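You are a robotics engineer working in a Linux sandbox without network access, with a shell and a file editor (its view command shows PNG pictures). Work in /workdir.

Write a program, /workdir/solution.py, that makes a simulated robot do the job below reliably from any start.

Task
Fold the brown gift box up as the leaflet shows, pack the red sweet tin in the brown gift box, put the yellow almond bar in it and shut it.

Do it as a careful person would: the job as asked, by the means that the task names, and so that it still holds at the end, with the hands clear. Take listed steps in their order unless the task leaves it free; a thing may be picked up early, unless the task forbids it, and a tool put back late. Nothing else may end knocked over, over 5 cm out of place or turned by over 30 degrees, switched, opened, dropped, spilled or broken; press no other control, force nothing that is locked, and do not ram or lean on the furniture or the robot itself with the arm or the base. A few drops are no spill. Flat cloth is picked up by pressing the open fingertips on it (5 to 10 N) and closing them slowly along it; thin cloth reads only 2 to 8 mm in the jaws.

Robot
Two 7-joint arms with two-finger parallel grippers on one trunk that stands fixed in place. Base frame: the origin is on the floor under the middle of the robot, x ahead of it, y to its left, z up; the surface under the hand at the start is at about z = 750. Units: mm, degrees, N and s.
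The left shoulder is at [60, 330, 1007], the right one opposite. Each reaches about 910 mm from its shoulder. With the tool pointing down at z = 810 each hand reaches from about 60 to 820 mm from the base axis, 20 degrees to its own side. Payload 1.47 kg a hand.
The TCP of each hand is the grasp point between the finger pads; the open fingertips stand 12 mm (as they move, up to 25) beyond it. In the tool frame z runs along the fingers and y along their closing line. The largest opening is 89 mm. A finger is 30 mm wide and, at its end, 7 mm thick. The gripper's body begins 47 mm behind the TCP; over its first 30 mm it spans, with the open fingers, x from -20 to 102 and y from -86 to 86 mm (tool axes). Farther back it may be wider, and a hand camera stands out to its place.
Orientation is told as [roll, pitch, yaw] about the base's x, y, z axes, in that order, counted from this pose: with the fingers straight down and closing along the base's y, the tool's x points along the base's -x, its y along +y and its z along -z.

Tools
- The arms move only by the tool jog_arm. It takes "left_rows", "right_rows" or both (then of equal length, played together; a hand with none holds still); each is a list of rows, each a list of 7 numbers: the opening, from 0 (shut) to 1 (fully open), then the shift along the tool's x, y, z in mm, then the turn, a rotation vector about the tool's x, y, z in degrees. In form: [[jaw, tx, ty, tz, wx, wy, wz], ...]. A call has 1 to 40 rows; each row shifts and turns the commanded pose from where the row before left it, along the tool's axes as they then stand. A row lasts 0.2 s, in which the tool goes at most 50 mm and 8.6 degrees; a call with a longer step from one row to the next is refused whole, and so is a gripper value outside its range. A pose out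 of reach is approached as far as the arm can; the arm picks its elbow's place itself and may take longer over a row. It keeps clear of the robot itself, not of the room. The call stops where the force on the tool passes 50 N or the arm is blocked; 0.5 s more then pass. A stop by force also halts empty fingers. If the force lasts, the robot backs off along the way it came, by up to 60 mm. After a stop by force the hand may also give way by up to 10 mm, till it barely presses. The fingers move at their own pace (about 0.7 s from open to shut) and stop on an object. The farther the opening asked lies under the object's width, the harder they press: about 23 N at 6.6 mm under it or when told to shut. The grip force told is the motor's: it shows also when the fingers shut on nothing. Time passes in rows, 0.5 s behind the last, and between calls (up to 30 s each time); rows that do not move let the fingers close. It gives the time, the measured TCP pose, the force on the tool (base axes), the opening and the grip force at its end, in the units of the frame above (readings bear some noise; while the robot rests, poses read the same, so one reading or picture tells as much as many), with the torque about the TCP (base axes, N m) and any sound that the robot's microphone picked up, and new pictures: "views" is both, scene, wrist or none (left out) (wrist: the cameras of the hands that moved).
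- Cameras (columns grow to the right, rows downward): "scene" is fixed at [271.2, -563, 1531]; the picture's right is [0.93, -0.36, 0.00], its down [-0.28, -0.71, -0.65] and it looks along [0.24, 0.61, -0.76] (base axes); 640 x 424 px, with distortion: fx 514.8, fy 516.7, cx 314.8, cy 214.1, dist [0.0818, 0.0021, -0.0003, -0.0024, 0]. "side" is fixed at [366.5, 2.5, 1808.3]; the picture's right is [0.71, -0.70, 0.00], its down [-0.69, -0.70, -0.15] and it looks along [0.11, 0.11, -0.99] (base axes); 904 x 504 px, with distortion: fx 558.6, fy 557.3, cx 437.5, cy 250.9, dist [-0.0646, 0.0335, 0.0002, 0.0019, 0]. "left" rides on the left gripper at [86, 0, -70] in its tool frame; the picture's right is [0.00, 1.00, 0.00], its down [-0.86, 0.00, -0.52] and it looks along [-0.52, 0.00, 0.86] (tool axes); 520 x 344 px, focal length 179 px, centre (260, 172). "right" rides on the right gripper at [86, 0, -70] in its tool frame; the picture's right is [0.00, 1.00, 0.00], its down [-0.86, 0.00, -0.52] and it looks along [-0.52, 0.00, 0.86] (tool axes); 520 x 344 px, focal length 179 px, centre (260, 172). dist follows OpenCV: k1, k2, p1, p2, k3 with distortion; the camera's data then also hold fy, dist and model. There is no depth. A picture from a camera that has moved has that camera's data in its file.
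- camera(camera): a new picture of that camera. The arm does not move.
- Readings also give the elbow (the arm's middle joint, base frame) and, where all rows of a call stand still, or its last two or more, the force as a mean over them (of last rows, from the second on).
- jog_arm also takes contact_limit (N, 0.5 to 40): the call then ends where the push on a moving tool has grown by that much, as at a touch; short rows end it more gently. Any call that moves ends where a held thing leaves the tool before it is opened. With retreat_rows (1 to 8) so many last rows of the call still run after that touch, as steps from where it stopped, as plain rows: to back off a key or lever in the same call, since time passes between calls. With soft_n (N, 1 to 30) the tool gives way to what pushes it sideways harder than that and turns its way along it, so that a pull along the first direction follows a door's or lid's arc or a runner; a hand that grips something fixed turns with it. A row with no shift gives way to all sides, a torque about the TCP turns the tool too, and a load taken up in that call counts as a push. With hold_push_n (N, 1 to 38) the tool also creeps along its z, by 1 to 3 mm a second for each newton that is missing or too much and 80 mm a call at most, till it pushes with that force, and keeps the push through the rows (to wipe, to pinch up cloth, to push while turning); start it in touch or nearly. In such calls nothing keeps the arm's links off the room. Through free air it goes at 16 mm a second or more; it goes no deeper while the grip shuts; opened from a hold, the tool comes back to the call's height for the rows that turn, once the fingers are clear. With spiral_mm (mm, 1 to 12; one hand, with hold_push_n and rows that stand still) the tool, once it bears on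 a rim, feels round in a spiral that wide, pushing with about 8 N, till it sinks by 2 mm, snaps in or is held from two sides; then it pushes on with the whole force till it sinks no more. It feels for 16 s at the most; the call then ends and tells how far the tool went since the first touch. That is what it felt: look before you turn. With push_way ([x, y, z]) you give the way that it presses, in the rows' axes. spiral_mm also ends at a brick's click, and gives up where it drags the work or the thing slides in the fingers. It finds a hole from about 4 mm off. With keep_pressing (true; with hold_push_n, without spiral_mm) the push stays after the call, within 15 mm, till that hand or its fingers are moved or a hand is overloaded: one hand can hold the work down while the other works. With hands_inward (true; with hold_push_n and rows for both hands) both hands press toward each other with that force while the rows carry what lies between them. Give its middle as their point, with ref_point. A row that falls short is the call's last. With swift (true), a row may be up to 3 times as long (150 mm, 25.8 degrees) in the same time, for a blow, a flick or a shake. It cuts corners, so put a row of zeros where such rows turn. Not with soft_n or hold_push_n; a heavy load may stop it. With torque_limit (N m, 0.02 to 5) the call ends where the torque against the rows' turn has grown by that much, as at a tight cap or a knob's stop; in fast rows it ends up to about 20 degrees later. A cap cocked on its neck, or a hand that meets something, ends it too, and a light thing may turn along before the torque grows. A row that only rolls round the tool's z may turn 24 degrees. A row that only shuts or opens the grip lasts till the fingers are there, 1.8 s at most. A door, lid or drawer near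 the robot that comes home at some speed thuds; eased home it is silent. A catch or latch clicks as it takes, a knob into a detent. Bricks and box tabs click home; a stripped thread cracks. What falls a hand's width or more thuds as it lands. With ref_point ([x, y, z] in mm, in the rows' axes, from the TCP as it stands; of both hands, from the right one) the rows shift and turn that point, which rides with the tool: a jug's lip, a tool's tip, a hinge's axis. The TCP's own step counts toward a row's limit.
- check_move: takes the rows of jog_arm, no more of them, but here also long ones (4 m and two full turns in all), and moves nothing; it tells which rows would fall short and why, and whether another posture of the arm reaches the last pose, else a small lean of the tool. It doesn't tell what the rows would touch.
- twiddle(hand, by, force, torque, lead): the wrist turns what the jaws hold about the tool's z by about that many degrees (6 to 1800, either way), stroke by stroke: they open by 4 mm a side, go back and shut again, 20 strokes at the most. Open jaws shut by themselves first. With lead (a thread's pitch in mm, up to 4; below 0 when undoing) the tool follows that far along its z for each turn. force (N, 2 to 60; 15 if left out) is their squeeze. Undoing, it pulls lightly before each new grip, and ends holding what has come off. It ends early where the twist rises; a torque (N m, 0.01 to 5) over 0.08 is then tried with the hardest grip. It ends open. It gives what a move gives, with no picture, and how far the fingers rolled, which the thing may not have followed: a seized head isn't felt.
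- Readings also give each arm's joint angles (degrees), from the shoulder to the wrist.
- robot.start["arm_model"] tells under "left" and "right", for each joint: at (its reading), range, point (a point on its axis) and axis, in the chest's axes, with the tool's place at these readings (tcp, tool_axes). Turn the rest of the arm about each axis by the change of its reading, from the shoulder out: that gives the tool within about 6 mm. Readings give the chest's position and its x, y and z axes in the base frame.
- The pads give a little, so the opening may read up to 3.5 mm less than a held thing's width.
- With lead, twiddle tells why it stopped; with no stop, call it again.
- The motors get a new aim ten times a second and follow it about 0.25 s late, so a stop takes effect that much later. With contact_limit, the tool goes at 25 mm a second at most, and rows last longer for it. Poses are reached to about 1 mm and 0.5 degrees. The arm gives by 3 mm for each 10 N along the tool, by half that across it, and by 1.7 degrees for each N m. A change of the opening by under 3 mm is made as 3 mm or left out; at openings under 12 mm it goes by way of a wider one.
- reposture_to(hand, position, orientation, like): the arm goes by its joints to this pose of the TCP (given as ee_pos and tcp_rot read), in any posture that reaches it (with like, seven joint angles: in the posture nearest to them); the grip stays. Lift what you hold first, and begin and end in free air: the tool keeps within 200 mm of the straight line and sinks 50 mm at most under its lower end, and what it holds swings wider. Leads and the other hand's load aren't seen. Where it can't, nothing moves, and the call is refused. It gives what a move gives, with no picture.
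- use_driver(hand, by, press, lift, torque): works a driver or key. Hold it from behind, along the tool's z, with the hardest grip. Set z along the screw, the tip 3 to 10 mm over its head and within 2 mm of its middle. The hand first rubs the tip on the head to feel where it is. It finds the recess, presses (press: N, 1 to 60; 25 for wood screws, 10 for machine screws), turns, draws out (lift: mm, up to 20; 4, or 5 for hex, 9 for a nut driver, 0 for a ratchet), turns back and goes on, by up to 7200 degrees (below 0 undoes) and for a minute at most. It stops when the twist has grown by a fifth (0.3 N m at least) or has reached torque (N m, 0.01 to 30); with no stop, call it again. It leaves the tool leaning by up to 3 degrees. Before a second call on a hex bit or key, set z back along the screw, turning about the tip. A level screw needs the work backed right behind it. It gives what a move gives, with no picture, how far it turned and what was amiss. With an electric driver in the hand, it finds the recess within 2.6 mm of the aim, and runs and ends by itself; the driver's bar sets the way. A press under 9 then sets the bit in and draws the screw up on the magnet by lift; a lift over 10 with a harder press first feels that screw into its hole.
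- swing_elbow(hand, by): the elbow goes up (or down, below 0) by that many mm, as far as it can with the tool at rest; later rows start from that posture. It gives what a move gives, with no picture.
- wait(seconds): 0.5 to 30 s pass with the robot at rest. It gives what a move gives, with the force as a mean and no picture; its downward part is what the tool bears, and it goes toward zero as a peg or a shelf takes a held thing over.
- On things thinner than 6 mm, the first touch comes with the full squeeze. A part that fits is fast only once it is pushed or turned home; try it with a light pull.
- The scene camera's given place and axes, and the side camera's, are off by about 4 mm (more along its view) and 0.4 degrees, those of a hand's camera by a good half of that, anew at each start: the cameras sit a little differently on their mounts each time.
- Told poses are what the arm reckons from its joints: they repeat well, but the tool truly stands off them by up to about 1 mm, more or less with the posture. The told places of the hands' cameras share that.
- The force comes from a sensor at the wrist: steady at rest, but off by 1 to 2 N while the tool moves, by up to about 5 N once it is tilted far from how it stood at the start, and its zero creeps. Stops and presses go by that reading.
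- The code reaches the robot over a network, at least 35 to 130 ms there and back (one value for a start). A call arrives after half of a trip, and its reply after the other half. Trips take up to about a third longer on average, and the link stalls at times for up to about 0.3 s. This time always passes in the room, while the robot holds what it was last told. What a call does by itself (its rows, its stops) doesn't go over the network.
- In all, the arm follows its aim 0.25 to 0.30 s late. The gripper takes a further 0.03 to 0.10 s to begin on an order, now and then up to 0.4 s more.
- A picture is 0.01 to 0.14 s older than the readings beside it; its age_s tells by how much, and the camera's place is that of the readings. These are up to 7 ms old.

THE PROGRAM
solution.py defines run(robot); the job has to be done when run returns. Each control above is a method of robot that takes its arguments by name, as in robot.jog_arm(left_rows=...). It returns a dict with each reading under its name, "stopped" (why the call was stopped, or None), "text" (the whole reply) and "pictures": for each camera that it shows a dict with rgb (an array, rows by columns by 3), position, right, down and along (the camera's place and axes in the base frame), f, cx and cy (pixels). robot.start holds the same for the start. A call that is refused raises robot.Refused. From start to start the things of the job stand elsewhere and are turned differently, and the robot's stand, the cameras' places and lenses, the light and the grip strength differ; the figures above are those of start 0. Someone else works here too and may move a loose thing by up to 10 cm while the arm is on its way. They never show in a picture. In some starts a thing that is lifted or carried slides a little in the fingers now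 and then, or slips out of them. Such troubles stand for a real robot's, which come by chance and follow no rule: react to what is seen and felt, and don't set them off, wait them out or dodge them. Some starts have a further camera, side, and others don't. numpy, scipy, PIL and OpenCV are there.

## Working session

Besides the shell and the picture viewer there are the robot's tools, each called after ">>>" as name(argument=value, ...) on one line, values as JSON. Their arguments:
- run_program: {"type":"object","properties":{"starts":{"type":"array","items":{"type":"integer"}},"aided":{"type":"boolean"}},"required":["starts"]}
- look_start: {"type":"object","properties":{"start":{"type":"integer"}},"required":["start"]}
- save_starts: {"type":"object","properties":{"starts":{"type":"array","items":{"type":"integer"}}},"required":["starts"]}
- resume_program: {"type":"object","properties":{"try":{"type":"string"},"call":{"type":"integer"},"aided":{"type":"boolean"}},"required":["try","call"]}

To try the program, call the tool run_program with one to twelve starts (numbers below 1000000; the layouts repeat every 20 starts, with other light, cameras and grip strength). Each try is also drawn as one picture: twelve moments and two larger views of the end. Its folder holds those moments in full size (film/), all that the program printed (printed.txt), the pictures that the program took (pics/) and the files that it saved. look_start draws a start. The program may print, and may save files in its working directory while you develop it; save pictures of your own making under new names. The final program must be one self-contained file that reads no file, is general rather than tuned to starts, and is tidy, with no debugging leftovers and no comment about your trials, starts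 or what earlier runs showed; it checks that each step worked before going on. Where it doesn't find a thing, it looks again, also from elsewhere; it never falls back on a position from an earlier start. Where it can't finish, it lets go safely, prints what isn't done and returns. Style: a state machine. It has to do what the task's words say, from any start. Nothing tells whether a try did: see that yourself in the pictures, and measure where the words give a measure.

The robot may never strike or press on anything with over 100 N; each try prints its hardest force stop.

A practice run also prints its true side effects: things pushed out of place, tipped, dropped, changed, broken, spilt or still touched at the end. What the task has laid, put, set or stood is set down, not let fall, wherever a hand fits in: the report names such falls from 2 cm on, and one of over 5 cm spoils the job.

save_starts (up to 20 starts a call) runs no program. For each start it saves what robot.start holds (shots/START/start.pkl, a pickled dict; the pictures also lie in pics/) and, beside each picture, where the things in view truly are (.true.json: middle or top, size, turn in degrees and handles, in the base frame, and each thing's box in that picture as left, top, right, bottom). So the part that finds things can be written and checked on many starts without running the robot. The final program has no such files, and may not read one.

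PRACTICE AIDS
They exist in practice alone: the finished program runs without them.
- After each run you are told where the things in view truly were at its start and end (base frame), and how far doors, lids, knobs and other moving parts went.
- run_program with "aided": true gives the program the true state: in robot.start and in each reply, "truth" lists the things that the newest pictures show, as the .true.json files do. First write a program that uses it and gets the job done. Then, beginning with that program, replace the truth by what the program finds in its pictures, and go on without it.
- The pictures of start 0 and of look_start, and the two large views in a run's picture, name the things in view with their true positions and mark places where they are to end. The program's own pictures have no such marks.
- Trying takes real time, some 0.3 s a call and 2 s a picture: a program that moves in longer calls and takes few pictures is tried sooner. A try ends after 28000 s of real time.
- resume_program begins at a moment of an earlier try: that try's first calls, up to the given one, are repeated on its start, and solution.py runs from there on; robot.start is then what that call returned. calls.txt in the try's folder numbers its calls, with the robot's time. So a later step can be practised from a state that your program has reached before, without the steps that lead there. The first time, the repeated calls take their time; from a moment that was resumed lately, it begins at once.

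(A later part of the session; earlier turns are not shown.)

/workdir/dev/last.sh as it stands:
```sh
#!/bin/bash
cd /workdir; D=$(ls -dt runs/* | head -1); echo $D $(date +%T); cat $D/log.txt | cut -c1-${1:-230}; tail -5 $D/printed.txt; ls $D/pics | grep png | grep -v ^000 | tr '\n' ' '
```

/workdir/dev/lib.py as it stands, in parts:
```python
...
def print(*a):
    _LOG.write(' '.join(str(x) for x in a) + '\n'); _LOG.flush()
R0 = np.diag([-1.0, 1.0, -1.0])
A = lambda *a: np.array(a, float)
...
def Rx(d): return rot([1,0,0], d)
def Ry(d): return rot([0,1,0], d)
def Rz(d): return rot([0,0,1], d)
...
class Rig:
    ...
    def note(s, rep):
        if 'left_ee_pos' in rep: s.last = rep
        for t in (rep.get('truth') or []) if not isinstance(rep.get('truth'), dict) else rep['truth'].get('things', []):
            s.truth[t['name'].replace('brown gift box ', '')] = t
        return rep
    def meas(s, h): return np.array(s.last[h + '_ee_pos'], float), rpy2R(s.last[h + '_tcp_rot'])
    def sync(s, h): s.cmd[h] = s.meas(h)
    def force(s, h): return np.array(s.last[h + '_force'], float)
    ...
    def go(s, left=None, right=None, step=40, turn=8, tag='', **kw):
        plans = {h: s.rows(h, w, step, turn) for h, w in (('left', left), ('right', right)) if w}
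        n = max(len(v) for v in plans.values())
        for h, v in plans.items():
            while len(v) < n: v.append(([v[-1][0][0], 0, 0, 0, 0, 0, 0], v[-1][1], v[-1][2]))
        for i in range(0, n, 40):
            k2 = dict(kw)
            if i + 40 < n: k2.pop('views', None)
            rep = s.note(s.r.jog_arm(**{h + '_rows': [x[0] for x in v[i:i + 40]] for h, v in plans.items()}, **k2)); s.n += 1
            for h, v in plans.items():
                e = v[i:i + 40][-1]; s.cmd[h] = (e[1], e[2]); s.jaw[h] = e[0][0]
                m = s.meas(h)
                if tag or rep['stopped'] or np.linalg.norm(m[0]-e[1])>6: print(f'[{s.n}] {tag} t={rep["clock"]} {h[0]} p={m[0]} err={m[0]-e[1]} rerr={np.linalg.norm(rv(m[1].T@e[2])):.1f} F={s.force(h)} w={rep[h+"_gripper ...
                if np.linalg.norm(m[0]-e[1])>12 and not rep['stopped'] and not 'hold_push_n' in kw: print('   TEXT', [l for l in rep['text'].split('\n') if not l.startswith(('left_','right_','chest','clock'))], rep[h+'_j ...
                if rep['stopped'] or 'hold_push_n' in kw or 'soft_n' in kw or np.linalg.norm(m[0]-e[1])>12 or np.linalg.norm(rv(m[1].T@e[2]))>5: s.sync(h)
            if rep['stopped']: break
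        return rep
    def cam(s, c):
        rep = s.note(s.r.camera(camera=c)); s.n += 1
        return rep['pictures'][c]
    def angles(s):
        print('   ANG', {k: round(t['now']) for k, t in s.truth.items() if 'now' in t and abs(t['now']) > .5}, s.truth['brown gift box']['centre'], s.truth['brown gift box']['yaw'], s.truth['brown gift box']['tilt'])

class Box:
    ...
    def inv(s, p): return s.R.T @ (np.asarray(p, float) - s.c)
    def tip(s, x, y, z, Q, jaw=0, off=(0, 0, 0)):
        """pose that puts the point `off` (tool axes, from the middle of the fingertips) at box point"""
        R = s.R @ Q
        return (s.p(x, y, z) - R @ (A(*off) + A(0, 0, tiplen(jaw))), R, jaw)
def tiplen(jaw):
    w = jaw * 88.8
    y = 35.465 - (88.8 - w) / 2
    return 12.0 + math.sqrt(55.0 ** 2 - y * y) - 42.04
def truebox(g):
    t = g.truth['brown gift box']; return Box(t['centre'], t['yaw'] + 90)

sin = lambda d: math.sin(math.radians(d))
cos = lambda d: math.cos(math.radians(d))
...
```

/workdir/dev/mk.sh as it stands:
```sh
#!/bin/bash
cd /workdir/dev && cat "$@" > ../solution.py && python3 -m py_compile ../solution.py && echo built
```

>>> run_program(starts=[0], aided=true)

```text
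start 0: the program ran to its end; ended at 91 s after 50 calls; force stops 0; side effects: gift box is still touched; picture: runs/007_start0/film.png
truly, at the start (base frame, mm): brown gift box middle [467.0, 54.0, 751.0], turned -83.0 degrees; red sweet tin middle [487.0, 353.0, 760.0], turned -94.0 degrees; brown gift box inside top [471.0, 54.0, 753.0], turned -83.0 degrees; yellow almond bar middle [494.0, -253.0, 759.0], turned -91.0 degrees; brown gift box left inner wall middle [442.0, 251.0, 751.0], turned to 0.0 degrees (shut 90.0, open 0.0); brown gift box left wall top middle [447.0, 217.0, 751.0], turned to 0.0 degrees (shut 90.0, open 0.0); brown gift box left outer wall middle [451.0, 183.0, 751.0], turned to 0.0 degrees (shut 90.0, open 0.0); brown gift box left front ear middle [358.0, 165.0, 751.0], turned to -0.0 degrees (shut 90.0, open 0.0); brown gift box left back ear middle [545.0, 188.0, 751.0], turned to 0.0 degrees (shut 90.0, open 0.0); brown gift box right front ear middle [388.0, -80.0, 751.0], turned to -0.0 degrees (shut 90.0, open 0.0); brown gift box front wall middle [372.0, 42.0, 751.0], turned to 0.0 degrees (shut 90.0, open 0.0); brown gift box right outer wall middle [482.0, -75.0, 751.0], turned to 0.0 degrees (shut 90.0, open 0.0); brown gift box right wall top middle [487.0, -110.0, 751.0], turned to 0.0 degrees (shut 90.0, open 0.0); brown gift box right inner wall middle [491.0, -144.0, 751.0], turned to 0.0 degrees (shut 90.0, open 0.0); brown gift box back wall middle [562.0, 65.0, 751.0], turned to -0.0 degrees (shut 90.0, open 0.0); brown gift box left lid wing middle [643.0, 187.0, 751.0], turned to 0.0 degrees (shut 90.0, open 0.0)
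truly, at the end (base frame, mm): brown gift box middle [473.0, 53.0, 751.0], turned -83.0 degrees; red sweet tin middle [487.0, 353.0, 760.0], turned -94.0 degrees; brown gift box inside top [477.0, 54.0, 753.0], turned -83.0 degrees; yellow almond bar middle [494.0, -253.0, 759.0], turned -91.0 degrees; brown gift box back wall middle [568.0, 65.0, 752.0], turned to 0.0 degrees (shut 90.0, open 0.0); brown gift box right outer wall middle [489.0, -76.0, 752.0], turned to 0.0 degrees (shut 90.0, open 0.0); brown gift box right back ear middle [582.0, -58.0, 752.0], turned to 0.0 degrees (shut 90.0, open 0.0); brown gift box front wall middle [378.0, 41.0, 751.0], turned to -0.0 degrees (shut 90.0, open 0.0); brown gift box left outer wall middle [457.0, 182.0, 752.0], turned to 0.0 degrees (shut 90.0, open 0.0); brown gift box left back ear middle [551.0, 188.0, 752.0], turned to 0.0 degrees (shut 90.0, open 0.0); brown gift box lid middle [661.0, 77.0, 752.0], turned to -0.0 degrees (shut 90.0, open 0.0); brown gift box right wall top middle [494.0, -110.0, 752.0], turned to -0.0 degrees (shut 90.0, open 0.0); brown gift box right front ear middle [395.0, -81.0, 752.0], turned to 0.0 degrees (shut 90.0, open 0.0); brown gift box right lid wing middle [676.0, -32.0, 752.0], turned to 0.0 degrees (shut 90.0, open 0.0); brown gift box left wall top middle [452.0, 217.0, 752.0], turned to -0.0 degrees (shut 90.0, open 0.0); brown gift box right inner wall middle [498.0, -144.0, 752.0], turned to -0.0 degrees (shut 90.0, open 0.0)
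truly, parts that move: brown gift box left inner wall turns from 90 (shut) to 0 (open) degrees: 0 at the start, 0 to 0 on the way, 0 at the end; brown gift box left wall top turns from 90 (shut) to 0 (open) degrees: 0 at the start, 0 to 0 on the way, -0 at the end; brown gift box left outer wall turns from 90 (shut) to 0 (open) degrees: 0 at the start, 0 to 0 on the way, 0 at the end; brown gift box left front ear turns from 90 (shut) to 0 (open) degrees: -0 at the start, -0 to -0 on the way, 0 at the end; brown gift box left back ear turns from 90 (shut) to 0 (open) degrees: 0 at the start, 0 to 0 on the way, 0 at the end; brown gift box right front ear turns from 90 (shut) to 0 (open) degrees: -0 at the start, -0 to -0 on the way, 0 at the end; brown gift box front wall turns from 90 (shut) to 0 (open) degrees: 0 at the start, 0 to 7.8 on the way, -0 at the end; brown gift box right outer wall turns from 90 (shut) to 0 (open) degrees: 0 at the start, 0 to 0 on the way, 0 at the end
```

```bash
/workdir/dev/last.sh 150
```

```text
runs/007_start0 13:42:35
[2] hold t=6.5 l p=[508.2  46.  780.5] err=[ 0.3  0.1 -5.6] rerr=0.4 F=[-7.3  5.6 24.1] w=27.3  
---- narrow 0 8
[4] touch t=10.5 r p=[320.5  10.8 774.3] err=[-0.7 -0.1  4.1] rerr=0.1 F=[0.2 0.2 0.2] w=0.0 STOP row 7 (right hand): contact was asked; the command 
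tip [-135.7  -25.     0.1]
[5] edge t=12.1 r p=[321.8  11.8 774.7] err=[-22.5  -1.9   0.4] rerr=0.1 F=[0.1 0.  0.1] w=0.0 STOP row 4 (right hand): contact was asked; the command
edge [-134.3  -24.2    0.5]
[6] push t=14.1 r p=[331.4  12.7 774.4] err=[ 9.6  0.9 -0.3] rerr=0.5 F=[-0.1 -0.1  0.2] w=0.0 STOP row 5 (left hand): the held thing left the tool; t
[7] lift t=15.4 r p=[333.8  12.4 782.9] err=[ 1.5 -0.4 -2.4] rerr=0.6 F=[-5.6 -0.4 -1.6] w=0.0  
   ANG {'front wall': 7} [471.0, 53.0, 751.0] -83.0 0
   ANG {} [471.0, 53.0, 751.0] -83.0 0
---- narrow 20 8
[10] touch t=20.9 r p=[321.8  10.3 777.9] err=[ 4.   1.3 14.3] rerr=0.5 F=[ 0.   0.2 -0.2] w=0.0 STOP row 9 (right hand): contact was asked; the comma
tip [-130.8  -24.2   10.5]
[11] edge t=22.3 r p=[322.9  10.9 778.3] err=[-22.7  -2.3   0.4] rerr=0.0 F=[ 0.   0.2 -0.2] w=0.0 STOP row 4 (right hand): contact was asked; the com
edge [-129.6  -23.7   10.9]
[12] push t=24.0 r p=[337.3  12.2 778.4] err=[14.4  1.3  0.1] rerr=0.0 F=[0.  0.3 0. ] w=0.0  
[13] lift t=25.3 r p=[348.   13.1 788.8] err=[ 9.8  0.8 -0.5] rerr=0.0 F=[ 0.   0.4 -0.3] w=0.0  
   ANG {} [471.0, 53.0, 751.0] -83.0 0
   ANG {} [471.0, 53.0, 751.0] -83.0 0
---- narrow 40 8
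[16] touch t=31.4 r p=[315.8   9.6 778.7] err=[ 0.7  0.9 19.2] rerr=0.4 F=[-0.2  0.2 -0.2] w=0.0 STOP row 11 (right hand): contact was asked; the comm
tip [-134.3  -24.2   15.2]
[17] edge t=33.4 r p=[320.6  10.  778.7] err=[-19.   -2.5   0. ] rerr=0.0 F=[ 0.1  0.1 -0.1] w=0.0 STOP row 7 (right hand): contact was asked; the com
edge [-129.4  -24.4   15.2]
[18] push t=35.1 r p=[336.7  11.2 779. ] err=[16.1  1.2  0.3] rerr=0.0 F=[-0.1  0.5 -0.4] w=0.0  
[19] lift t=36.4 r p=[346.6  12.7 790. ] err=[9.  1.4 0.1] rerr=0.0 F=[ 0.1 -0.1 -0.6] w=0.0  
   ANG {} [471.0, 53.0, 751.0] -83.0 0
   ANG {} [471.0, 53.0, 751.0] -83.0 0
---- flat 0 6
[22] touch t=43.0 r p=[332.8  11.  774.4] err=[-0.3  0.1  4.2] rerr=0.4 F=[0.3 0.1 0.1] w=0.0 STOP row 7 (right hand): contact was asked; the command 
tip [-135.3  -24.9    0.2]
[23] edge t=44.8 r p=[335.2  11.1 774.6] err=[-21.4  -2.8   0.2] rerr=0.0 F=[0.  0.  0.1] w=0.0 STOP row 6 (right hand): contact was asked; the comman
edge [-132.9  -25.1    0.4]
[24] push t=46.6 r p=[342.4  11.6 774.5] err=[ 7.2  0.5 -0.1] rerr=0.4 F=[-5.3 -2.2  2.8] w=0.0  
[25] lift t=47.9 r p=[342.9  11.9 782.8] err=[-0.4  0.2 -2.6] rerr=0.2 F=[-4.9  0.4 -1.7] w=0.0  
   ANG {'front wall': 8} [471.0, 53.0, 751.0] -83.0 0
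   ANG {} [471.0, 53.0, 751.0] -83.0 0
---- flat -6 6
[28] touch t=54.1 r p=[338.6  11.6 774.7] err=[2.9 0.4 3.9] rerr=0.9 F=[0.1 0.6 1. ] w=0.0 STOP row 9 (right hand): contact was asked; the command 
tip [-131.7  -24.8   -0.1]
[29] edge t=56.4 r p=[344.2  12.7 775.7] err=[-18.2  -1.8   1. ] rerr=0.0 F=[-0.2  0.   2.7] w=0.0 STOP row 8 (right hand): contact was asked; the com
edge [-126.   -24.4    0.9]
[30] push t=58.0 r p=[348.2  13.9 776.9] err=[4.  1.2 1.2] rerr=0.1 F=[-4.2 -0.7  7.3] w=0.0  
[31] lift t=59.3 r p=[353.8  12.9 785.7] err=[ 4.7 -1.1 -2.1] rerr=0.1 F=[0.1 0.1 0.2] w=0.0  
   ANG {} [472.0, 53.0, 751.0] -83.0 0
   ANG {} [472.0, 53.0, 751.0] -83.0 0
---- flat 6 6
[34] touch t=64.3 r p=[331.5  11.2 774.5] err=[-0.1  0.6  5.1] rerr=0.2 F=[0.  0.  0.2] w=0.0 STOP row 7 (right hand): contact was asked; the command 
tip [-135.1  -24.4    1.1]
[35] edge t=66.1 r p=[333.5  11.4 774.8] err=[-21.8  -2.7   0.3] rerr=0.1 F=[0.  0.4 0.2] w=0.0 STOP row 6 (right hand): contact was asked; the comman
edge [-133.   -24.4    1.4]
[36] push t=67.8 r p=[342.6  12.9 776.2] err=[9.1 1.5 1.4] rerr=0.1 F=[-2.5 -0.7  4.3] w=0.0  
[37] lift t=69.1 r p=[348.7  13.  785.7] err=[ 5.2 -0.  -1.4] rerr=0.1 F=[0.  0.1 0.2] w=0.0  
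   ANG {} [472.0, 53.0, 751.0] -83.0 0
   ANG {} [472.0, 53.0, 751.0] -83.0 0
---- flat 0 10
[40] touch t=73.8 r p=[334.3  10.9 774.3] err=[0.2 0.  4.1] rerr=0.4 F=[0.2 0.1 0.1] w=0.0 STOP row 7 (right hand): contact was asked; the command 
tip [-134.8  -25.1    0.1]
[41] edge t=75.7 r p=[336.8  12.  774.6] err=[-21.3  -1.8   0.3] rerr=0.0 F=[0.  0.4 0.3] w=0.0 STOP row 6 (right hand): contact was asked; the comman
edge [-132.2  -24.3    0.4]
[42] push t=77.4 r p=[343.1  11.9 774.4] err=[ 6.3 -0.1 -0.2] rerr=0.6 F=[-9.6 -3.4  5.2] w=0.0  
[43] lift t=78.7 r p=[344.8  12.2 782.4] err=[ 0.8  0.2 -2.9] rerr=0.1 F=[-7. -1. -1.] w=0.0  
   ANG {'front wall': 7} [473.0, 53.0, 751.0] -83.0 0
   ANG {} [473.0, 53.0, 751.0] -83.0 0
---- flat 14 8
[46] touch t=84.1 r p=[335.1  10.7 774.7] err=[5.6 0.5 6.9] rerr=0.7 F=[0.1 0.3 0. ] w=0.0 STOP row 10 (right hand): contact was asked; the comman 
tip [-129.2  -25.1    3. ]
[47] edge t=86.1 r p=[339.6  11.9 775.3] err=[-19.3  -1.7   0.6] rerr=0.1 F=[1.6 0.3 2.4] w=0.0 STOP row 7 (right hand): contact was asked; the comman
edge [-124.5  -24.5    3.6]
[48] push t=87.8 r p=[346.8  13.9 776.7] err=[7.2 2.  1.4] rerr=0.3 F=[-3.5 -0.4  6.4] w=0.0  
[49] lift t=89.1 r p=[354.4  13.3 785.5] err=[ 6.7 -0.7 -2.1] rerr=0.1 F=[0.  0.3 0. ] w=0.0  
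   ANG {} [473.0, 53.0, 751.0] -83.0 0
   ANG {} [473.0, 53.0, 751.0] -83.0 0
```

```bash
cd /workdir/dev && cat > e7.py <<'EOF'

def run(robot):
    g = Rig(robot); B = Box((466.6, 54), 7.0)
    QL = Rx(-50) @ Rz(90) @ R0
    j = 0.3; off = (-15, 0, 0)
    QR = R0; o = (-15, 0, 0); Y = -30
    g.go(left=[B.tip(35, 60, 150, QL, j, off), B.tip(35, 10, 8, QL, j, off)], right=[B.tip(-135, Y, 200, R0, 0, o), B.tip(-135, Y, 5, R0, 0, o)])
    r = g.go(left=[g.cmd['left'] + (j, 6)], hold_push_n=25, keep_pressing=True, push_way=list((B.R @ QL).T @ A(0, 0, -1)), tag='hold')
    r = g.go(right=[B.tip(-135, Y, -4, QR, 0, o) + (9,)], contact_limit=2, tag='touch')
    p, R = g.cmd['right']; way = list(R.T @ B.R @ A(1, 0, 0))
    g.go(right=[(p + A(0, 0, .3), R, 0, 7)], hold_push_n=7, push_way=way, tag='push')
    p, R = g.cmd['right']
    g.go(right=[(p + B.R @ A(63 * (1 - cos(a)), 0, 63 * sin(a)), R, 0) for a in (3, 6, 10, 15, 20)], hold_push_n=6, push_way=way, tag='lift')
    g.angles()
    B = Box(truebox(g).c, 7.0)
    def at(a):
        # tip 12 mm below the wall's edge
        if a <= 90: return B.tip(-64 - 63 * cos(a) - 1.5 * sin(a), Y, 1.5 + 63 * sin(a) - min(12, a / 4), QR, 0, o)
        return B.tip(-64 - 52 * cos(a) - 1.5 * sin(a), Y, 1.5 + 52 * sin(a) - 1.5 * cos(a), QR, 0, o)
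    def show(tag):
        a = g.truth['front wall']['now']; F = B.R.T @ A(*g.last['right_mean force']); q = B.inv(g.meas('right')[0])
        print(tag, 'angle', a, 'F', F.round(2).tolist(), 'tcp', q, g.truth['brown gift box']['centre'], g.truth['brown gift box']['tilt'])
    cur = 20
    for top in (45, 70, 90, 110, 130, 150):
        for a in range(cur + 5, top + 1, 10) if False else np.linspace(cur, top, 4)[1:]:
            g.go(right=[at(b) for b in np.linspace(cur, a, 4)[1:]] + [at(a) + (3,)]); cur = a; show(f'up {a:.0f}')
        for d in (4, 10, 20, 30, 45, 60):
            a = top - d
            if a < 25: break
            g.go(right=[at(b) for b in np.linspace(cur, a, 3)[1:]] + [at(a) + (3,)]); cur = a; show(f'  dn {a:.0f}')
            if g.truth['front wall']['now'] > a + 6: break
        cur = int(cur)
    g.go(right=[B.tip(-160, Y, 100, QR)])
    for k in range(3):
        g.note(robot.wait(seconds=10)); g.angles()
    g.cam('right'); g.cam('left'); g.cam('side'); g.cam('scene'); g.angles()
EOF
./mk.sh lib.py e7.py
```

```text
built
```

>>> run_program(starts=[0], aided=true)

```text
start 0: the program ran to its end; ended at 134 s after 63 calls; force stops 0; side effects: gift box is still touched; picture: runs/008_start0/film.png
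truly, at the start (base frame, mm): brown gift box middle [467.0, 54.0, 751.0], turned -83.0 degrees; red sweet tin middle [487.0, 353.0, 760.0], turned -94.0 degrees; brown gift box inside top [471.0, 54.0, 753.0], turned -83.0 degrees; yellow almond bar middle [494.0, -253.0, 759.0], turned -91.0 degrees; brown gift box left inner wall middle [442.0, 251.0, 751.0], turned to 0.0 degrees (shut 90.0, open 0.0); brown gift box left wall top middle [447.0, 217.0, 751.0], turned to 0.0 degrees (shut 90.0, open 0.0); brown gift box left outer wall middle [451.0, 183.0, 751.0], turned to 0.0 degrees (shut 90.0, open 0.0); brown gift box left front ear middle [358.0, 165.0, 751.0], turned to -0.0 degrees (shut 90.0, open 0.0); brown gift box left back ear middle [545.0, 188.0, 751.0], turned to 0.0 degrees (shut 90.0, open 0.0); brown gift box right front ear middle [388.0, -80.0, 751.0], turned to -0.0 degrees (shut 90.0, open 0.0); brown gift box front wall middle [372.0, 42.0, 751.0], turned to 0.0 degrees (shut 90.0, open 0.0); brown gift box right outer wall middle [482.0, -75.0, 751.0], turned to 0.0 degrees (shut 90.0, open 0.0); brown gift box right wall top middle [487.0, -110.0, 751.0], turned to 0.0 degrees (shut 90.0, open 0.0); brown gift box right inner wall middle [491.0, -144.0, 751.0], turned to 0.0 degrees (shut 90.0, open 0.0); brown gift box back wall middle [562.0, 65.0, 751.0], turned to -0.0 degrees (shut 90.0, open 0.0); brown gift box left lid wing middle [643.0, 187.0, 751.0], turned to 0.0 degrees (shut 90.0, open 0.0)
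truly, at the end (base frame, mm): brown gift box middle [469.0, 53.0, 751.0], turned -83.0 degrees; red sweet tin middle [487.0, 353.0, 760.0], turned -94.0 degrees; brown gift box inside top [473.0, 54.0, 753.0], turned -83.0 degrees; yellow almond bar middle [494.0, -253.0, 759.0], turned -91.0 degrees; brown gift box back wall middle [564.0, 65.0, 751.0], turned to 0.0 degrees (shut 90.0, open 0.0); brown gift box left outer wall middle [453.0, 182.0, 752.0], turned to 0.0 degrees (shut 90.0, open 0.0); brown gift box left back ear middle [548.0, 188.0, 752.0], turned to 0.0 degrees (shut 90.0, open 0.0); brown gift box front wall middle [375.0, 41.0, 752.0], turned to 0.3 degrees (shut 90.0, open 0.0); brown gift box left wall top middle [449.0, 217.0, 752.0], turned to -0.0 degrees (shut 90.0, open 0.0); brown gift box right outer wall middle [486.0, -76.0, 751.0], turned to 0.0 degrees (shut 90.0, open 0.0); brown gift box right back ear middle [578.0, -58.0, 752.0], turned to 0.0 degrees (shut 90.0, open 0.0); brown gift box lid middle [657.0, 77.0, 751.0], turned to -0.0 degrees (shut 90.0, open 0.0); brown gift box left front ear middle [361.0, 164.0, 752.0], turned to 0.0 degrees (shut 90.0, open 0.0); brown gift box right front ear middle [391.0, -81.0, 752.0], turned to 0.0 degrees (shut 90.0, open 0.0); brown gift box left lid wing middle [645.0, 187.0, 752.0], turned to 0.0 degrees (shut 90.0, open 0.0); brown gift box left inner wall middle [445.0, 251.0, 752.0], turned to -0.0 degrees (shut 90.0, open 0.0)
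truly, parts that move: brown gift box left inner wall turns from 90 (shut) to 0 (open) degrees: 0 at the start, 0 to 0 on the way, -0 at the end; brown gift box left wall top turns from 90 (shut) to 0 (open) degrees: 0 at the start, 0 to 0 on the way, -0 at the end; brown gift box left outer wall turns from 90 (shut) to 0 (open) degrees: 0 at the start, 0 to 0 on the way, 0 at the end; brown gift box left front ear turns from 90 (shut) to 0 (open) degrees: -0 at the start, -0 to -0 on the way, 0 at the end; brown gift box left back ear turns from 90 (shut) to 0 (open) degrees: 0 at the start, 0 to 0 on the way, 0 at the end; brown gift box right front ear turns from 90 (shut) to 0 (open) degrees: -0 at the start, -0 to -0 on the way, 0 at the end; brown gift box front wall turns from 90 (shut) to 0 (open) degrees: 0 at the start, 0 to 0.3 on the way, 0.3 at the end; brown gift box right outer wall turns from 90 (shut) to 0 (open) degrees: 0 at the start, 0 to 0 on the way, 0 at the end
```

```bash
/workdir/dev/last.sh 150
```

```text
runs/008_start0 13:50:57
[2] hold t=6.2 l p=[498.9  77.4 779.8] err=[-0.1 -0.1 -5.6] rerr=0.6 F=[-8.5  7.1 26.2] w=27.6  
[3] touch t=8.2 r p=[320.4   5.9 774.4] err=[-1.  -0.   4.2] rerr=0.2 F=[0.4 0.1 0.1] w=0.0 STOP row 7 (right hand): contact was asked; the command 
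[4] push t=10.8 r p=[331.1   7.1 774.5] err=[10.7  1.2 -0.2] rerr=0.3 F=[-4.7 -0.3  1.1] w=0.0  
[5] lift t=12.5 r p=[338.2   8.1 796. ] err=[ 3.3  0.5 -0. ] rerr=0.4 F=[ 0.1 -0.1 -0.2] w=0.0  
   ANG {} [469.0, 53.0, 751.0] -83.0 0
up 28 angle 0.3 F [0.11, 0.04, 0.16] tcp [-135.9  -29.7   47.5] [469.0, 53.0, 751.0] 0
up 37 angle 0.3 F [0.15, 0.05, 0.14] tcp [-130.7  -30.    54. ] [469.0, 53.0, 751.0] 0
up 45 angle 0.3 F [-0.05, 0.36, -0.01] tcp [-125.4  -29.7   58.5] [469.0, 53.0, 751.0] 0
  dn 41 angle 0.3 F [0.12, 0.31, 0.01] tcp [-128.2  -29.7   56.9] [469.0, 53.0, 751.0] 0
  dn 35 angle 0.3 F [0.25, 0.29, 0.08] tcp [-132.   -29.8   53.1] [469.0, 53.0, 751.0] 0
  dn 25 angle 0.3 F [0.16, 0.27, 0.26] tcp [-137.3  -29.8   46.2] [469.0, 53.0, 751.0] 0
up 40 angle 0.3 F [-0.05, 0.11, 0.13] tcp [-128.3  -30.1   56.1] [469.0, 53.0, 751.0] 0
up 55 angle 0.3 F [0.24, 0.08, 0.13] tcp [-117.1  -29.8   65.3] [469.0, 53.0, 751.0] 0
up 70 angle 0.3 F [0.1, 0.31, 0.29] tcp [-102.3  -29.8   72.4] [469.0, 53.0, 751.0] 0
  dn 66 angle 0.3 F [0.33, 0.07, 0.17] tcp [-106.5  -30.1   70.9] [469.0, 53.0, 751.0] 0
  dn 60 angle 0.3 F [0.26, 0.28, 0.15] tcp [-112.4  -30.    67.7] [469.0, 53.0, 751.0] 0
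  dn 50 angle 0.3 F [0.23, 0.1, 0.32] tcp [-121.1  -30.    61.2] [469.0, 53.0, 751.0] 0
  dn 40 angle 0.3 F [0.17, 0.2, 0.39] tcp [-128.5  -30.4   55.8] [469.0, 53.0, 751.0] 0
  dn 25 angle 0.3 F [0.37, 0.22, 0.14] tcp [-137.1  -30.1   45.5] [469.0, 53.0, 751.0] 0
up 47 angle 0.3 F [0.14, 0.14, 0.06] tcp [-123.7  -30.4   59.7] [469.0, 53.0, 751.0] 0
up 68 angle 0.3 F [0.23, 0.2, 0.26] tcp [-104.3  -30.    71.7] [469.0, 53.0, 751.0] 0
up 90 angle 0.3 F [0.21, 0.18, 0.15] tcp [-80.6 -29.7  76.8] [469.0, 53.0, 751.0] 0
  dn 86 angle 0.3 F [0.23, 0.01, -0.06] tcp [-85.4 -30.1  76.2] [469.0, 53.0, 751.0] 0
  dn 80 angle 0.3 F [0.39, 0.04, 0.3] tcp [-91.6 -29.9  75.5] [469.0, 53.0, 751.0] 0
  dn 70 angle 0.3 F [0.25, 0.08, 0.13] tcp [-102.4  -29.9   72.6] [469.0, 53.0, 751.0] 0
  dn 60 angle 0.3 F [0.34, 0.31, 0.11] tcp [-111.7  -29.8   68.3] [469.0, 53.0, 751.0] 0
  dn 45 angle 0.3 F [0.12, 0.13, 0.33] tcp [-124.8  -29.3   58.9] [469.0, 53.0, 751.0] 0
  dn 30 angle 0.3 F [0.23, 0.26, 0.24] tcp [-134.6  -29.9   50.2] [469.0, 53.0, 751.0] 0
up 57 angle 0.3 F [0.15, 0.32, 0.18] tcp [-115.8  -29.6   66.5] [469.0, 53.0, 751.0] 0
up 83 angle 0.3 F [0.16, 0.17, 0.18] tcp [-88.7 -30.3  75.6] [469.0, 53.0, 751.0] 0
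up 110 angle 0.3 F [0.28, -0.07, 0.48] tcp [-63.3 -29.9  74.3] [469.0, 53.0, 751.0] 0
  dn 106 angle 0.3 F [0.19, 0.06, 0.02] tcp [-66.5 -30.   76.1] [469.0, 53.0, 751.0] 0
  dn 100 angle 0.3 F [0.42, 0.24, 0.24] tcp [-71.9 -30.   77.4] [469.0, 53.0, 751.0] 0
  dn 90 angle 0.3 F [0.17, 0.03, 0.26] tcp [-81.1 -30.   76.8] [469.0, 53.0, 751.0] 0
  dn 80 angle 0.3 F [0.33, 0.21, 0.06] tcp [-91.6 -30.1  75.7] [469.0, 53.0, 751.0] 0
  dn 65 angle 0.3 F [0.19, 0.11, 0.08] tcp [-107.4  -29.7   70.7] [469.0, 53.0, 751.0] 0
  dn 50 angle 0.3 F [0.03, 0.12, 0.33] tcp [-121.2  -30.    61.8] [469.0, 53.0, 751.0] 0
up 77 angle 0.3 F [0.0, 0.25, 0.13] tcp [-95.9 -30.   74.8] [469.0, 53.0, 751.0] 0
up 103 angle 0.3 F [0.18, 0.18, 0.21] tcp [-69.1 -29.9  76.4] [469.0, 53.0, 751.0] 0
up 130 angle 0.3 F [0.03, 0.33, 0.21] tcp [-46.8 -29.9  66.3] [469.0, 53.0, 751.0] 0
  dn 126 angle 0.3 F [0.06, 0.17, 0.15] tcp [-50.2 -29.9  68.7] [469.0, 53.0, 751.0] 0
  dn 120 angle 0.3 F [0.21, 0.26, 0.05] tcp [-54.6 -29.7  71.2] [469.0, 53.0, 751.0] 0
  dn 110 angle 0.3 F [0.14, 0.22, 0.16] tcp [-63.3 -29.7  75. ] [469.0, 53.0, 751.0] 0
  dn 100 angle 0.3 F [0.16, 0.21, 0.15] tcp [-72.1 -29.7  77. ] [469.0, 53.0, 751.0] 0
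  dn 85 angle 0.3 F [0.05, 0.17, 0.3] tcp [-87.1 -30.   76.3] [469.0, 53.0, 751.0] 0
  dn 70 angle 0.3 F [-0.13, 0.19, 0.17] tcp [-102.9  -29.7   73. ] [469.0, 53.0, 751.0] 0
up 97 angle 0.3 F [0.04, 0.09, 0.02] tcp [-74.8 -30.1  77.5] [469.0, 53.0, 751.0] 0
up 123 angle 0.3 F [0.37, 0.05, 0.17] tcp [-52.7 -30.5  69.4] [469.0, 53.0, 751.0] 0
up 150 angle 0.3 F [0.12, 0.33, 0.26] tcp [-35.6 -30.   52.5] [469.0, 53.0, 751.0] 0
  dn 146 angle 0.3 F [0.08, 0.05, 0.32] tcp [-37.3 -29.5  56. ] [469.0, 53.0, 751.0] 0
  dn 140 angle 0.3 F [0.12, 0.01, 0.18] tcp [-40.8 -29.8  60.3] [469.0, 53.0, 751.0] 0
  dn 130 angle 0.3 F [0.05, 0.1, 0.06] tcp [-47.3 -29.8  66.3] [469.0, 53.0, 751.0] 0
  dn 120 angle 0.3 F [0.01, 0.09, 0.04] tcp [-54.8 -29.5  71.5] [469.0, 53.0, 751.0] 0
  dn 105 angle 0.3 F [0.15, 0.08, 0.23] tcp [-67.7 -30.1  76.4] [469.0, 53.0, 751.0] 0
  dn 90 angle 0.3 F [0.25, 0.05, 0.27] tcp [-81.  -30.1  76.6] [469.0, 53.0, 751.0] 0
   ANG {} [469.0, 53.0, 751.0] -83.0 0
   ANG {} [469.0, 53.0, 751.0] -83.0 0
   ANG {} [469.0, 53.0, 751.0] -83.0 0
   ANG {} [469.0, 53.0, 751.0] -83.0 0
081_right.png 082_left.png 083_side.png 084_scene.png 
```

```bash
cd /workdir/dev && cat > e8.py <<'EOF'

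def run(robot):
    g = Rig(robot); B = Box((466.6, 54), 7.0)
    QL = Rx(-50) @ Rz(90) @ R0
    j = 0.3; off = (-15, 0, 0); Y = -25
    g.go(left=[B.tip(25, 60, 150, QL, j, off), B.tip(25, 0, 8, QL, j, off)], right=[B.tip(-135, Y, 200, R0, 0)])
    r = g.go(left=[g.cmd['left'] + (j, 6)], hold_push_n=30, keep_pressing=True, push_way=list((B.R @ QL).T @ A(0, 0, -1)))
    def trial(side, N, dz, yaw=0, angs=(3, 6, 9), lean=0):
        t = g.truth['front wall']; B = Box(t['pivot'], math.degrees(math.atan2(-t['axis'][0], t['axis'][1])))
        if side == 'flat': QR = Ry(-lean) @ Rz(-90 + yaw) @ R0; o = (0, 7, 0)
        else: QR = Ry(-lean) @ Rz(yaw) @ R0; o = (-15, 0, 0)
        x = -63 - 6 - (15 if side == 'flat' else 7) * abs(sin(yaw))
        g.go(right=[B.tip(x, Y, 30, QR, 0, o), B.tip(x, Y, 3, QR, 0, o)])
        g.note(robot.jog_arm(right_rows=[[0, 0, 0, 1, 0, 0, 0]] * 7, contact_limit=2)); g.sync('right')
        p, R = g.cmd['right']; z0 = p[2]; way = list(R.T @ B.R @ A(1, 0, 0))
        g.go(right=[(p + A(0, 0, dz), R, 0, 7)], hold_push_n=N, push_way=way)
        p, R = g.cmd['right']; F1 = B.R.T @ g.force('right'); q = B.inv(p + R @ (A(*o) + A(0, 0, tiplen(0))))
        g.go(right=[(p + B.R @ A(63 * (1 - cos(a)), 0, 63 * sin(a)), R, 0) for a in angs], hold_push_n=N, push_way=way)
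        a = g.truth['front wall']['now']
        print(side, N, dz, yaw, lean, '| tip', q, 'dz', round(p[2] - z0, 1), 'F', F1, '-> rise', round(g.cmd['right'][0][2] - z0, 1), 'edge', round(63 * sin(a), 1), 'F', B.R.T @ g.force('right'))
        return a, B, QR, o
    def back(B, QR, o):
        p, R = g.cmd['right']
        g.go(right=[(p + B.R @ A(-15, 0, 0), R, 0, 1), B.tip(-85, Y, 30, QR, 0, o)])
        a = g.truth['front wall']['now']
        if a > 0.5:
            print('   left at', a)
            g.go(right=[B.tip(-50, Y, 30, QR), B.tip(-50, Y, 2.2, QR) + (4,), B.tip(-50, Y, 30, QR)])
    for c in [('narrow', 5, 0), ('narrow', 8, 0), ('narrow', 8, -0.7), ('narrow', 12, -0.7), ('narrow', 8, -0.7, 30), ('narrow', 8, -.7, 0, (3, 6, 9), 2),
              ('flat', 4, 0), ('flat', 7, 0), ('flat', 7, -0.7), ('flat', 11, -0.7), ('flat', 7, -0.7, -20), ('flat', 7, -.7, 0, (3, 6, 9), 2), ('flat', 7, -.7, 0, (9,)), ('flat', 7, -.7, 0, range(1, 10))]:
        a, B, QR, o = trial(*c); back(B, QR, o)
    for k in range(4):
        a, B, QR, o = trial('flat', 9, -0.7, 0, (3, 6, 10, 15, 20, 25))
        if a > 15: break
        back(B, QR, o)
    g.angles()
EOF
./mk.sh lib.py e8.py; sed -i "s/if tag or rep\['stopped'\] or np.linalg.norm(m\[0\]-e\[1\])>6:/if tag or rep['stopped'] or (np.linalg.norm(m[0]-e[1])>6 and 'hold_push_n' not in kw):/" lib.py; ./mk.sh lib.py e8.py
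```

```text
built
built
```

>>> run_program(starts=[0], aided=true)

```text
start 0: the program ran to its end; ended at 155 s after 93 calls; force stops 0; side effects: gift box is still touched; gift box front is still touched; picture: runs/009_start0/film.png
truly, at the start (base frame, mm): brown gift box middle [467.0, 54.0, 751.0], turned -83.0 degrees; red sweet tin middle [487.0, 353.0, 760.0], turned -94.0 degrees; brown gift box inside top [471.0, 54.0, 753.0], turned -83.0 degrees; yellow almond bar middle [494.0, -253.0, 759.0], turned -91.0 degrees; brown gift box left inner wall middle [442.0, 251.0, 751.0], turned to 0.0 degrees (shut 90.0, open 0.0); brown gift box left wall top middle [447.0, 217.0, 751.0], turned to 0.0 degrees (shut 90.0, open 0.0); brown gift box left outer wall middle [451.0, 183.0, 751.0], turned to 0.0 degrees (shut 90.0, open 0.0); brown gift box left front ear middle [358.0, 165.0, 751.0], turned to -0.0 degrees (shut 90.0, open 0.0); brown gift box left back ear middle [545.0, 188.0, 751.0], turned to 0.0 degrees (shut 90.0, open 0.0); brown gift box right front ear middle [388.0, -80.0, 751.0], turned to -0.0 degrees (shut 90.0, open 0.0); brown gift box front wall middle [372.0, 42.0, 751.0], turned to 0.0 degrees (shut 90.0, open 0.0); brown gift box right outer wall middle [482.0, -75.0, 751.0], turned to 0.0 degrees (shut 90.0, open 0.0); brown gift box right wall top middle [487.0, -110.0, 751.0], turned to 0.0 degrees (shut 90.0, open 0.0); brown gift box right inner wall middle [491.0, -144.0, 751.0], turned to 0.0 degrees (shut 90.0, open 0.0); brown gift box back wall middle [562.0, 65.0, 751.0], turned to -0.0 degrees (shut 90.0, open 0.0); brown gift box left lid wing middle [643.0, 187.0, 751.0], turned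 to 0.0 degrees (shut 90.0, open 0.0)
truly, at the end (base frame, mm): brown gift box middle [473.0, 53.0, 751.0], turned -82.0 degrees; red sweet tin middle [487.0, 353.0, 760.0], turned -94.0 degrees; brown gift box inside top [476.0, 54.0, 753.0], turned -82.0 degrees; yellow almond bar middle [494.0, -253.0, 759.0], turned -91.0 degrees; brown gift box front wall middle [381.0, 40.0, 765.0], turned to 24.9 degrees (shut 90.0, open 0.0); brown gift box back wall middle [567.0, 67.0, 751.0], turned to 0.0 degrees (shut 90.0, open 0.0); brown gift box right front ear middle [400.0, -82.0, 764.0], turned to -0.0 degrees (shut 90.0, open 0.0); brown gift box left outer wall middle [454.0, 182.0, 752.0], turned to 0.0 degrees (shut 90.0, open 0.0); brown gift box left back ear middle [548.0, 189.0, 752.0], turned to 0.0 degrees (shut 90.0, open 0.0); brown gift box right outer wall middle [491.0, -76.0, 752.0], turned to 0.0 degrees (shut 90.0, open 0.0); brown gift box right back ear middle [583.0, -56.0, 752.0], turned to 0.0 degrees (shut 90.0, open 0.0); brown gift box left front ear middle [364.0, 162.0, 764.0], turned to -0.0 degrees (shut 90.0, open 0.0); brown gift box left wall top middle [449.0, 216.0, 752.0], turned to -0.0 degrees (shut 90.0, open 0.0); brown gift box lid middle [660.0, 80.0, 751.0], turned to -0.0 degrees (shut 90.0, open 0.0); brown gift box right wall top middle [496.0, -110.0, 752.0], turned to -0.0 degrees (shut 90.0, open 0.0); brown gift box left inner wall middle [444.0, 250.0, 752.0], turned to -0.0 degrees (shut 90.0, open 0.0)
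truly, parts that move: brown gift box left inner wall turns from 90 (shut) to 0 (open) degrees: 0 at the start, 0 to 0 on the way, -0 at the end; brown gift box left wall top turns from 90 (shut) to 0 (open) degrees: 0 at the start, 0 to 0 on the way, -0 at the end; brown gift box left outer wall turns from 90 (shut) to 0 (open) degrees: 0 at the start, 0 to 0 on the way, 0 at the end; brown gift box left front ear turns from 90 (shut) to 0 (open) degrees: -0 at the start, -0 to -0 on the way, -0 at the end; brown gift box left back ear turns from 90 (shut) to 0 (open) degrees: 0 at the start, 0 to 0 on the way, 0 at the end; brown gift box right front ear turns from 90 (shut) to 0 (open) degrees: -0 at the start, -0 to -0 on the way, -0 at the end; brown gift box front wall turns from 90 (shut) to 0 (open) degrees: 0 at the start, 0 to 24.9 on the way, 24.9 at the end; brown gift box right outer wall turns from 90 (shut) to 0 (open) degrees: 0 at the start, 0 to 0 on the way, 0 at the end
```

```bash
/workdir/dev/last.sh 190; tail -2 /workdir/runs/009*/calls.txt
```

```text
runs/009_start0 14:01:08
narrow 5 0 0 0 | tip [-63.5 -24.9   0.2] dz 0.1 F [-4.8 -1.8  2.7] -> rise 7.0 edge 7.1 F [-4.   0.4 -1.6]
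narrow 8 0 0 0 | tip [-63.1 -24.5   0.1] dz -0.3 F [-7.4 -0.3  3.4] -> rise 7.2 edge 7.4 F [-6.7  0.2 -1. ]
narrow 8 -0.7 0 0 | tip [-63.1 -24.2   0.3] dz -0.2 F [-8.4 -0.   5.3] -> rise 5.9 edge 6.1 F [-7.2  0.8 -1. ]
[15]  t=31.7 r p=[331.3   9.4 780.6] err=[5.3 0.1 3.4] rerr=0.8 F=[-0.1  0.4  0.5] w=0.0  
narrow 12 -0.7 0 0 | tip [-37.5 -25.2   3.3] dz 0.3 F [-1.5  0.3  2.7] -> rise 8.8 edge 0.0 F [0.1 0.1 0.2]
narrow 8 -0.7 30 0 | tip [-65.6 -24.1  -0. ] dz 0.0 F [-8.  -0.8  5. ] -> rise 6.9 edge 6.9 F [-6.   1.3 -1.4]
narrow 8 -0.7 0 2 | tip [-63.5 -25.1   1.3] dz 0.0 F [-7.9 -0.7  5.6] -> rise 6.8 edge 7.0 F [-7.6  1.  -0.4]
flat 4 0 0 0 | tip [-56.8 -24.3   2.7] dz 1.3 F [-2.3 -0.1  4.5] -> rise 9.7 edge 0.0 F [0.3 0.6 0. ]
flat 7 0 0 0 | tip [-62.3 -25.   -0.1] dz 0.1 F [-7.  -0.2  3.2] -> rise 7.7 edge 7.6 F [-6.2  1.3 -0.9]
flat 7 -0.7 0 0 | tip [-62.1 -24.4   0.1] dz -0.1 F [-5.7 -0.1  4.2] -> rise 7.3 edge 7.4 F [-6.4  1.8 -1.1]
flat 11 -0.7 0 0 | tip [-61.6 -24.8  -0.1] dz -0.4 F [-11.3  -1.7   7.2] -> rise 5.9 edge 6.0 F [-8.1  0.6 -1. ]
   left at 0.6
[44]  t=91.0 r p=[336.9  12.8 779.9] err=[6.  0.7 2.7] rerr=0.9 F=[ 0.3  0.1 -0.1] w=0.0  
flat 7 -0.7 -20 0 | tip [-66.9 -25.    0.1] dz -0.1 F [-7.1 -1.2  5.3] -> rise 7.2 edge 7.0 F [-5.4  2.3 -1.5]
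flat 7 -0.7 0 2 | tip [-55.3 -23.4   3.2] dz 2.4 F [-3.7 -0.   6.6] -> rise 9.3 edge -0.0 F [-0.1  0.1  0. ]
flat 7 -0.7 0 0 | tip [-62.6 -25.4   0. ] dz 0.0 F [-7.1 -1.4  5.1] -> rise 6.3 edge 6.4 F [-5.5  0.1 -1.5]
flat 7 -0.7 0 0 | tip [-62.3 -24.    0.2] dz 0.0 F [-7.9 -1.4  5.3] -> rise 7.1 edge 7.1 F [-6.3  1.5 -1.3]
flat 9 -0.7 0 0 | tip [-62.3 -24.9   0.2] dz 0.1 F [-9.  -1.2  5.6] -> rise 25.6 edge 0.0 F [-0.3 -0.1  0.1]
flat 9 -0.7 0 0 | tip [-62.3 -24.3  -0.1] dz -0.1 F [-8.7 -0.2  5.9] -> rise 25.8 edge 0.1 F [ 0.2 -0.2  0.1]
flat 9 -0.7 0 0 | tip [-62.  -24.6   0.2] dz 0.1 F [-9.3 -3.4  6.6] -> rise 25.3 edge 3.3 F [0.4 0.5 1.1]
   left at 3.0
flat 9 -0.7 0 0 | tip [-62.2 -24.5   0. ] dz 0.0 F [-8.2 -1.5  5.7] -> rise 23.4 edge 26.5 F [-5.5  1.3 -2.3]
   ANG {'front wall': 25} [473.0, 53.0, 751.0] -82.0 0
92 152.8 s jog_arm
93 154.7 s jog_arm
```

```bash
cd /workdir/dev && cat > e9.py <<'EOF'

def run(robot):
    g = Rig(robot); Y = -25
    t = g.truth['front wall']; B = Box(t['pivot'], math.degrees(math.atan2(-t['axis'][0], t['axis'][1])))
    def Q(a): return Ry(-min(35, max(0, (90 - a) * .7))) @ Rz(-90) @ R0
    o = (0, 7, 0)
    def show(tag):
        a = g.truth['front wall']['now']; F = B.R.T @ A(*g.last['right_mean force']) - A(.15, .2, .15); p, R = g.meas('right'); q = B.inv(p + R @ A(0, 7, 24.3))
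        r = min(63, math.hypot(q[0], q[2]))
        print(tag, 'angle', a, 'F', F.round(2).tolist(), 'tip', q, 'M', round(-(F[0] * sin(a) + F[2] * cos(a)) * r), g.truth['brown gift box']['centre'])
    # release, to see the springback
    p, R = g.cmd['right']
    g.go(right=[(p + B.R @ A(-1, 0, 0), R, 0, 1), (p + B.R @ A(-1, 0, 0), R, 0, 3)]); show('eased')
    g.go(right=[(p + B.R @ A(-12, 0, 0), R, 0, 2), (p + B.R @ A(-12, 0, 0), R, 0, 3)]); show('free')
    def at(a, r=53):
        return B.tip(-r * cos(a) - 1.5 * sin(a), Y, 1.5 + r * sin(a) - 1.5 * cos(a), Q(a), 0, o)
    cur = g.truth['front wall']['now'] - 2
    if 63 * sin(cur) < 10: return
    g.go(right=[B.tip(-75, Y, 15, Q(0), 0, o), B.tip(-75, Y, 8.6, Q(0), 0, o), B.tip(-60, Y, 8.6, Q(0), 0, o)]); cur = 12
    for top in (30, 50, 70, 90):
        for a in np.linspace(cur, top, 3)[1:]:
            g.go(right=[at(b) for b in np.linspace(cur, a, 4)[1:]] + [at(a) + (3,)]); cur = a; show(f'up {a:.0f}')
        for d in (8, 16, 26, 40, 55):
            a = max(top - d, 12)
            g.go(right=[at(b) for b in np.linspace(cur, a, 3)[1:]] + [at(a) + (3,)]); cur = a; show(f'  dn {a:.0f}')
            if np.linalg.norm(A(*g.last['right_mean force']) - A(.15, .2, .15)) < .25 or a <= 12: break
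    for k in range(2):
        g.note(robot.wait(seconds=15)); g.angles()
EOF
./mk.sh lib.py e9.py
```

```text
built
```

>>> resume_program(try="009_start0", call=93, aided=true)

```text
start 0: the program ran to its end; ended at 158 s after 2 calls; force stops 0; side effects: gift box is still touched; picture: runs/010_start0/film.png
truly, at the start (base frame, mm): brown gift box middle [467.0, 54.0, 751.0], turned -83.0 degrees; red sweet tin middle [487.0, 353.0, 760.0], turned -94.0 degrees; brown gift box inside top [471.0, 54.0, 753.0], turned -83.0 degrees; yellow almond bar middle [494.0, -253.0, 759.0], turned -91.0 degrees; brown gift box left inner wall middle [442.0, 251.0, 751.0], turned to 0.0 degrees (shut 90.0, open 0.0); brown gift box left wall top middle [447.0, 217.0, 751.0], turned to 0.0 degrees (shut 90.0, open 0.0); brown gift box left outer wall middle [451.0, 183.0, 751.0], turned to 0.0 degrees (shut 90.0, open 0.0); brown gift box left front ear middle [358.0, 165.0, 751.0], turned to -0.0 degrees (shut 90.0, open 0.0); brown gift box left back ear middle [545.0, 188.0, 751.0], turned to 0.0 degrees (shut 90.0, open 0.0); brown gift box right front ear middle [388.0, -80.0, 751.0], turned to -0.0 degrees (shut 90.0, open 0.0); brown gift box front wall middle [372.0, 42.0, 751.0], turned to 0.0 degrees (shut 90.0, open 0.0); brown gift box right outer wall middle [482.0, -75.0, 751.0], turned to 0.0 degrees (shut 90.0, open 0.0); brown gift box right wall top middle [487.0, -110.0, 751.0], turned to 0.0 degrees (shut 90.0, open 0.0); brown gift box right inner wall middle [491.0, -144.0, 751.0], turned to 0.0 degrees (shut 90.0, open 0.0); brown gift box back wall middle [562.0, 65.0, 751.0], turned to -0.0 degrees (shut 90.0,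 open 0.0); brown gift box left lid wing middle [643.0, 187.0, 751.0], turned to 0.0 degrees (shut 90.0, open 0.0)
truly, at the end (base frame, mm): brown gift box middle [473.0, 53.0, 751.0], turned -82.0 degrees; red sweet tin middle [487.0, 353.0, 760.0], turned -94.0 degrees; brown gift box inside top [477.0, 54.0, 753.0], turned -82.0 degrees; yellow almond bar middle [494.0, -253.0, 759.0], turned -91.0 degrees; brown gift box front wall middle [379.0, 40.0, 756.0], turned to 7.8 degrees (shut 90.0, open 0.0); brown gift box back wall middle [567.0, 67.0, 751.0], turned to 0.0 degrees (shut 90.0, open 0.0); brown gift box right front ear middle [397.0, -83.0, 756.0], turned to -0.0 degrees (shut 90.0, open 0.0); brown gift box left outer wall middle [454.0, 182.0, 752.0], turned to 0.0 degrees (shut 90.0, open 0.0); brown gift box left back ear middle [548.0, 189.0, 752.0], turned to 0.0 degrees (shut 90.0, open 0.0); brown gift box right outer wall middle [491.0, -76.0, 752.0], turned to 0.0 degrees (shut 90.0, open 0.0); brown gift box right back ear middle [583.0, -56.0, 752.0], turned to 0.0 degrees (shut 90.0, open 0.0); brown gift box left front ear middle [362.0, 162.0, 756.0], turned to -0.0 degrees (shut 90.0, open 0.0); brown gift box left wall top middle [449.0, 216.0, 752.0], turned to -0.0 degrees (shut 90.0, open 0.0); brown gift box lid middle [660.0, 80.0, 751.0], turned to -0.0 degrees (shut 90.0, open 0.0); brown gift box right wall top middle [496.0, -110.0, 752.0], turned to -0.0 degrees (shut 90.0, open 0.0); brown gift box left inner wall middle [444.0, 250.0, 752.0], turned to -0.0 degrees (shut 90.0, open 0.0)
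truly, parts that move: brown gift box left inner wall turns from 90 (shut) to 0 (open) degrees: 0 at the start, 0 to 0 on the way, -0 at the end; brown gift box left wall top turns from 90 (shut) to 0 (open) degrees: 0 at the start, 0 to 0 on the way, -0 at the end; brown gift box left outer wall turns from 90 (shut) to 0 (open) degrees: 0 at the start, 0 to 0 on the way, 0 at the end; brown gift box left front ear turns from 90 (shut) to 0 (open) degrees: -0 at the start, -0 to -0 on the way, -0 at the end; brown gift box left back ear turns from 90 (shut) to 0 (open) degrees: 0 at the start, 0 to 0 on the way, 0 at the end; brown gift box right front ear turns from 90 (shut) to 0 (open) degrees: -0 at the start, -0 to -0 on the way, -0 at the end; brown gift box front wall turns from 90 (shut) to 0 (open) degrees: 0 at the start, 0 to 25 on the way, 7.8 at the end; brown gift box right outer wall turns from 90 (shut) to 0 (open) degrees: 0 at the start, 0 to 0 on the way, 0 at the end
```

```bash
/workdir/dev/last.sh 190
```

```text
runs/010_start0 14:16:41
eased angle 25.0 F [-5.37, 0.88, -2.06] tip [-56.6 -24.6  23.5] M 253 [473.0, 53.0, 751.0]
free angle 7.8 F [-0.08, -0.27, -0.07] tip [-63.5 -24.8  26.2] M 5 [473.0, 53.0, 751.0]ls: cannot access 'runs/010_start0/pics': No such file or directory
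```

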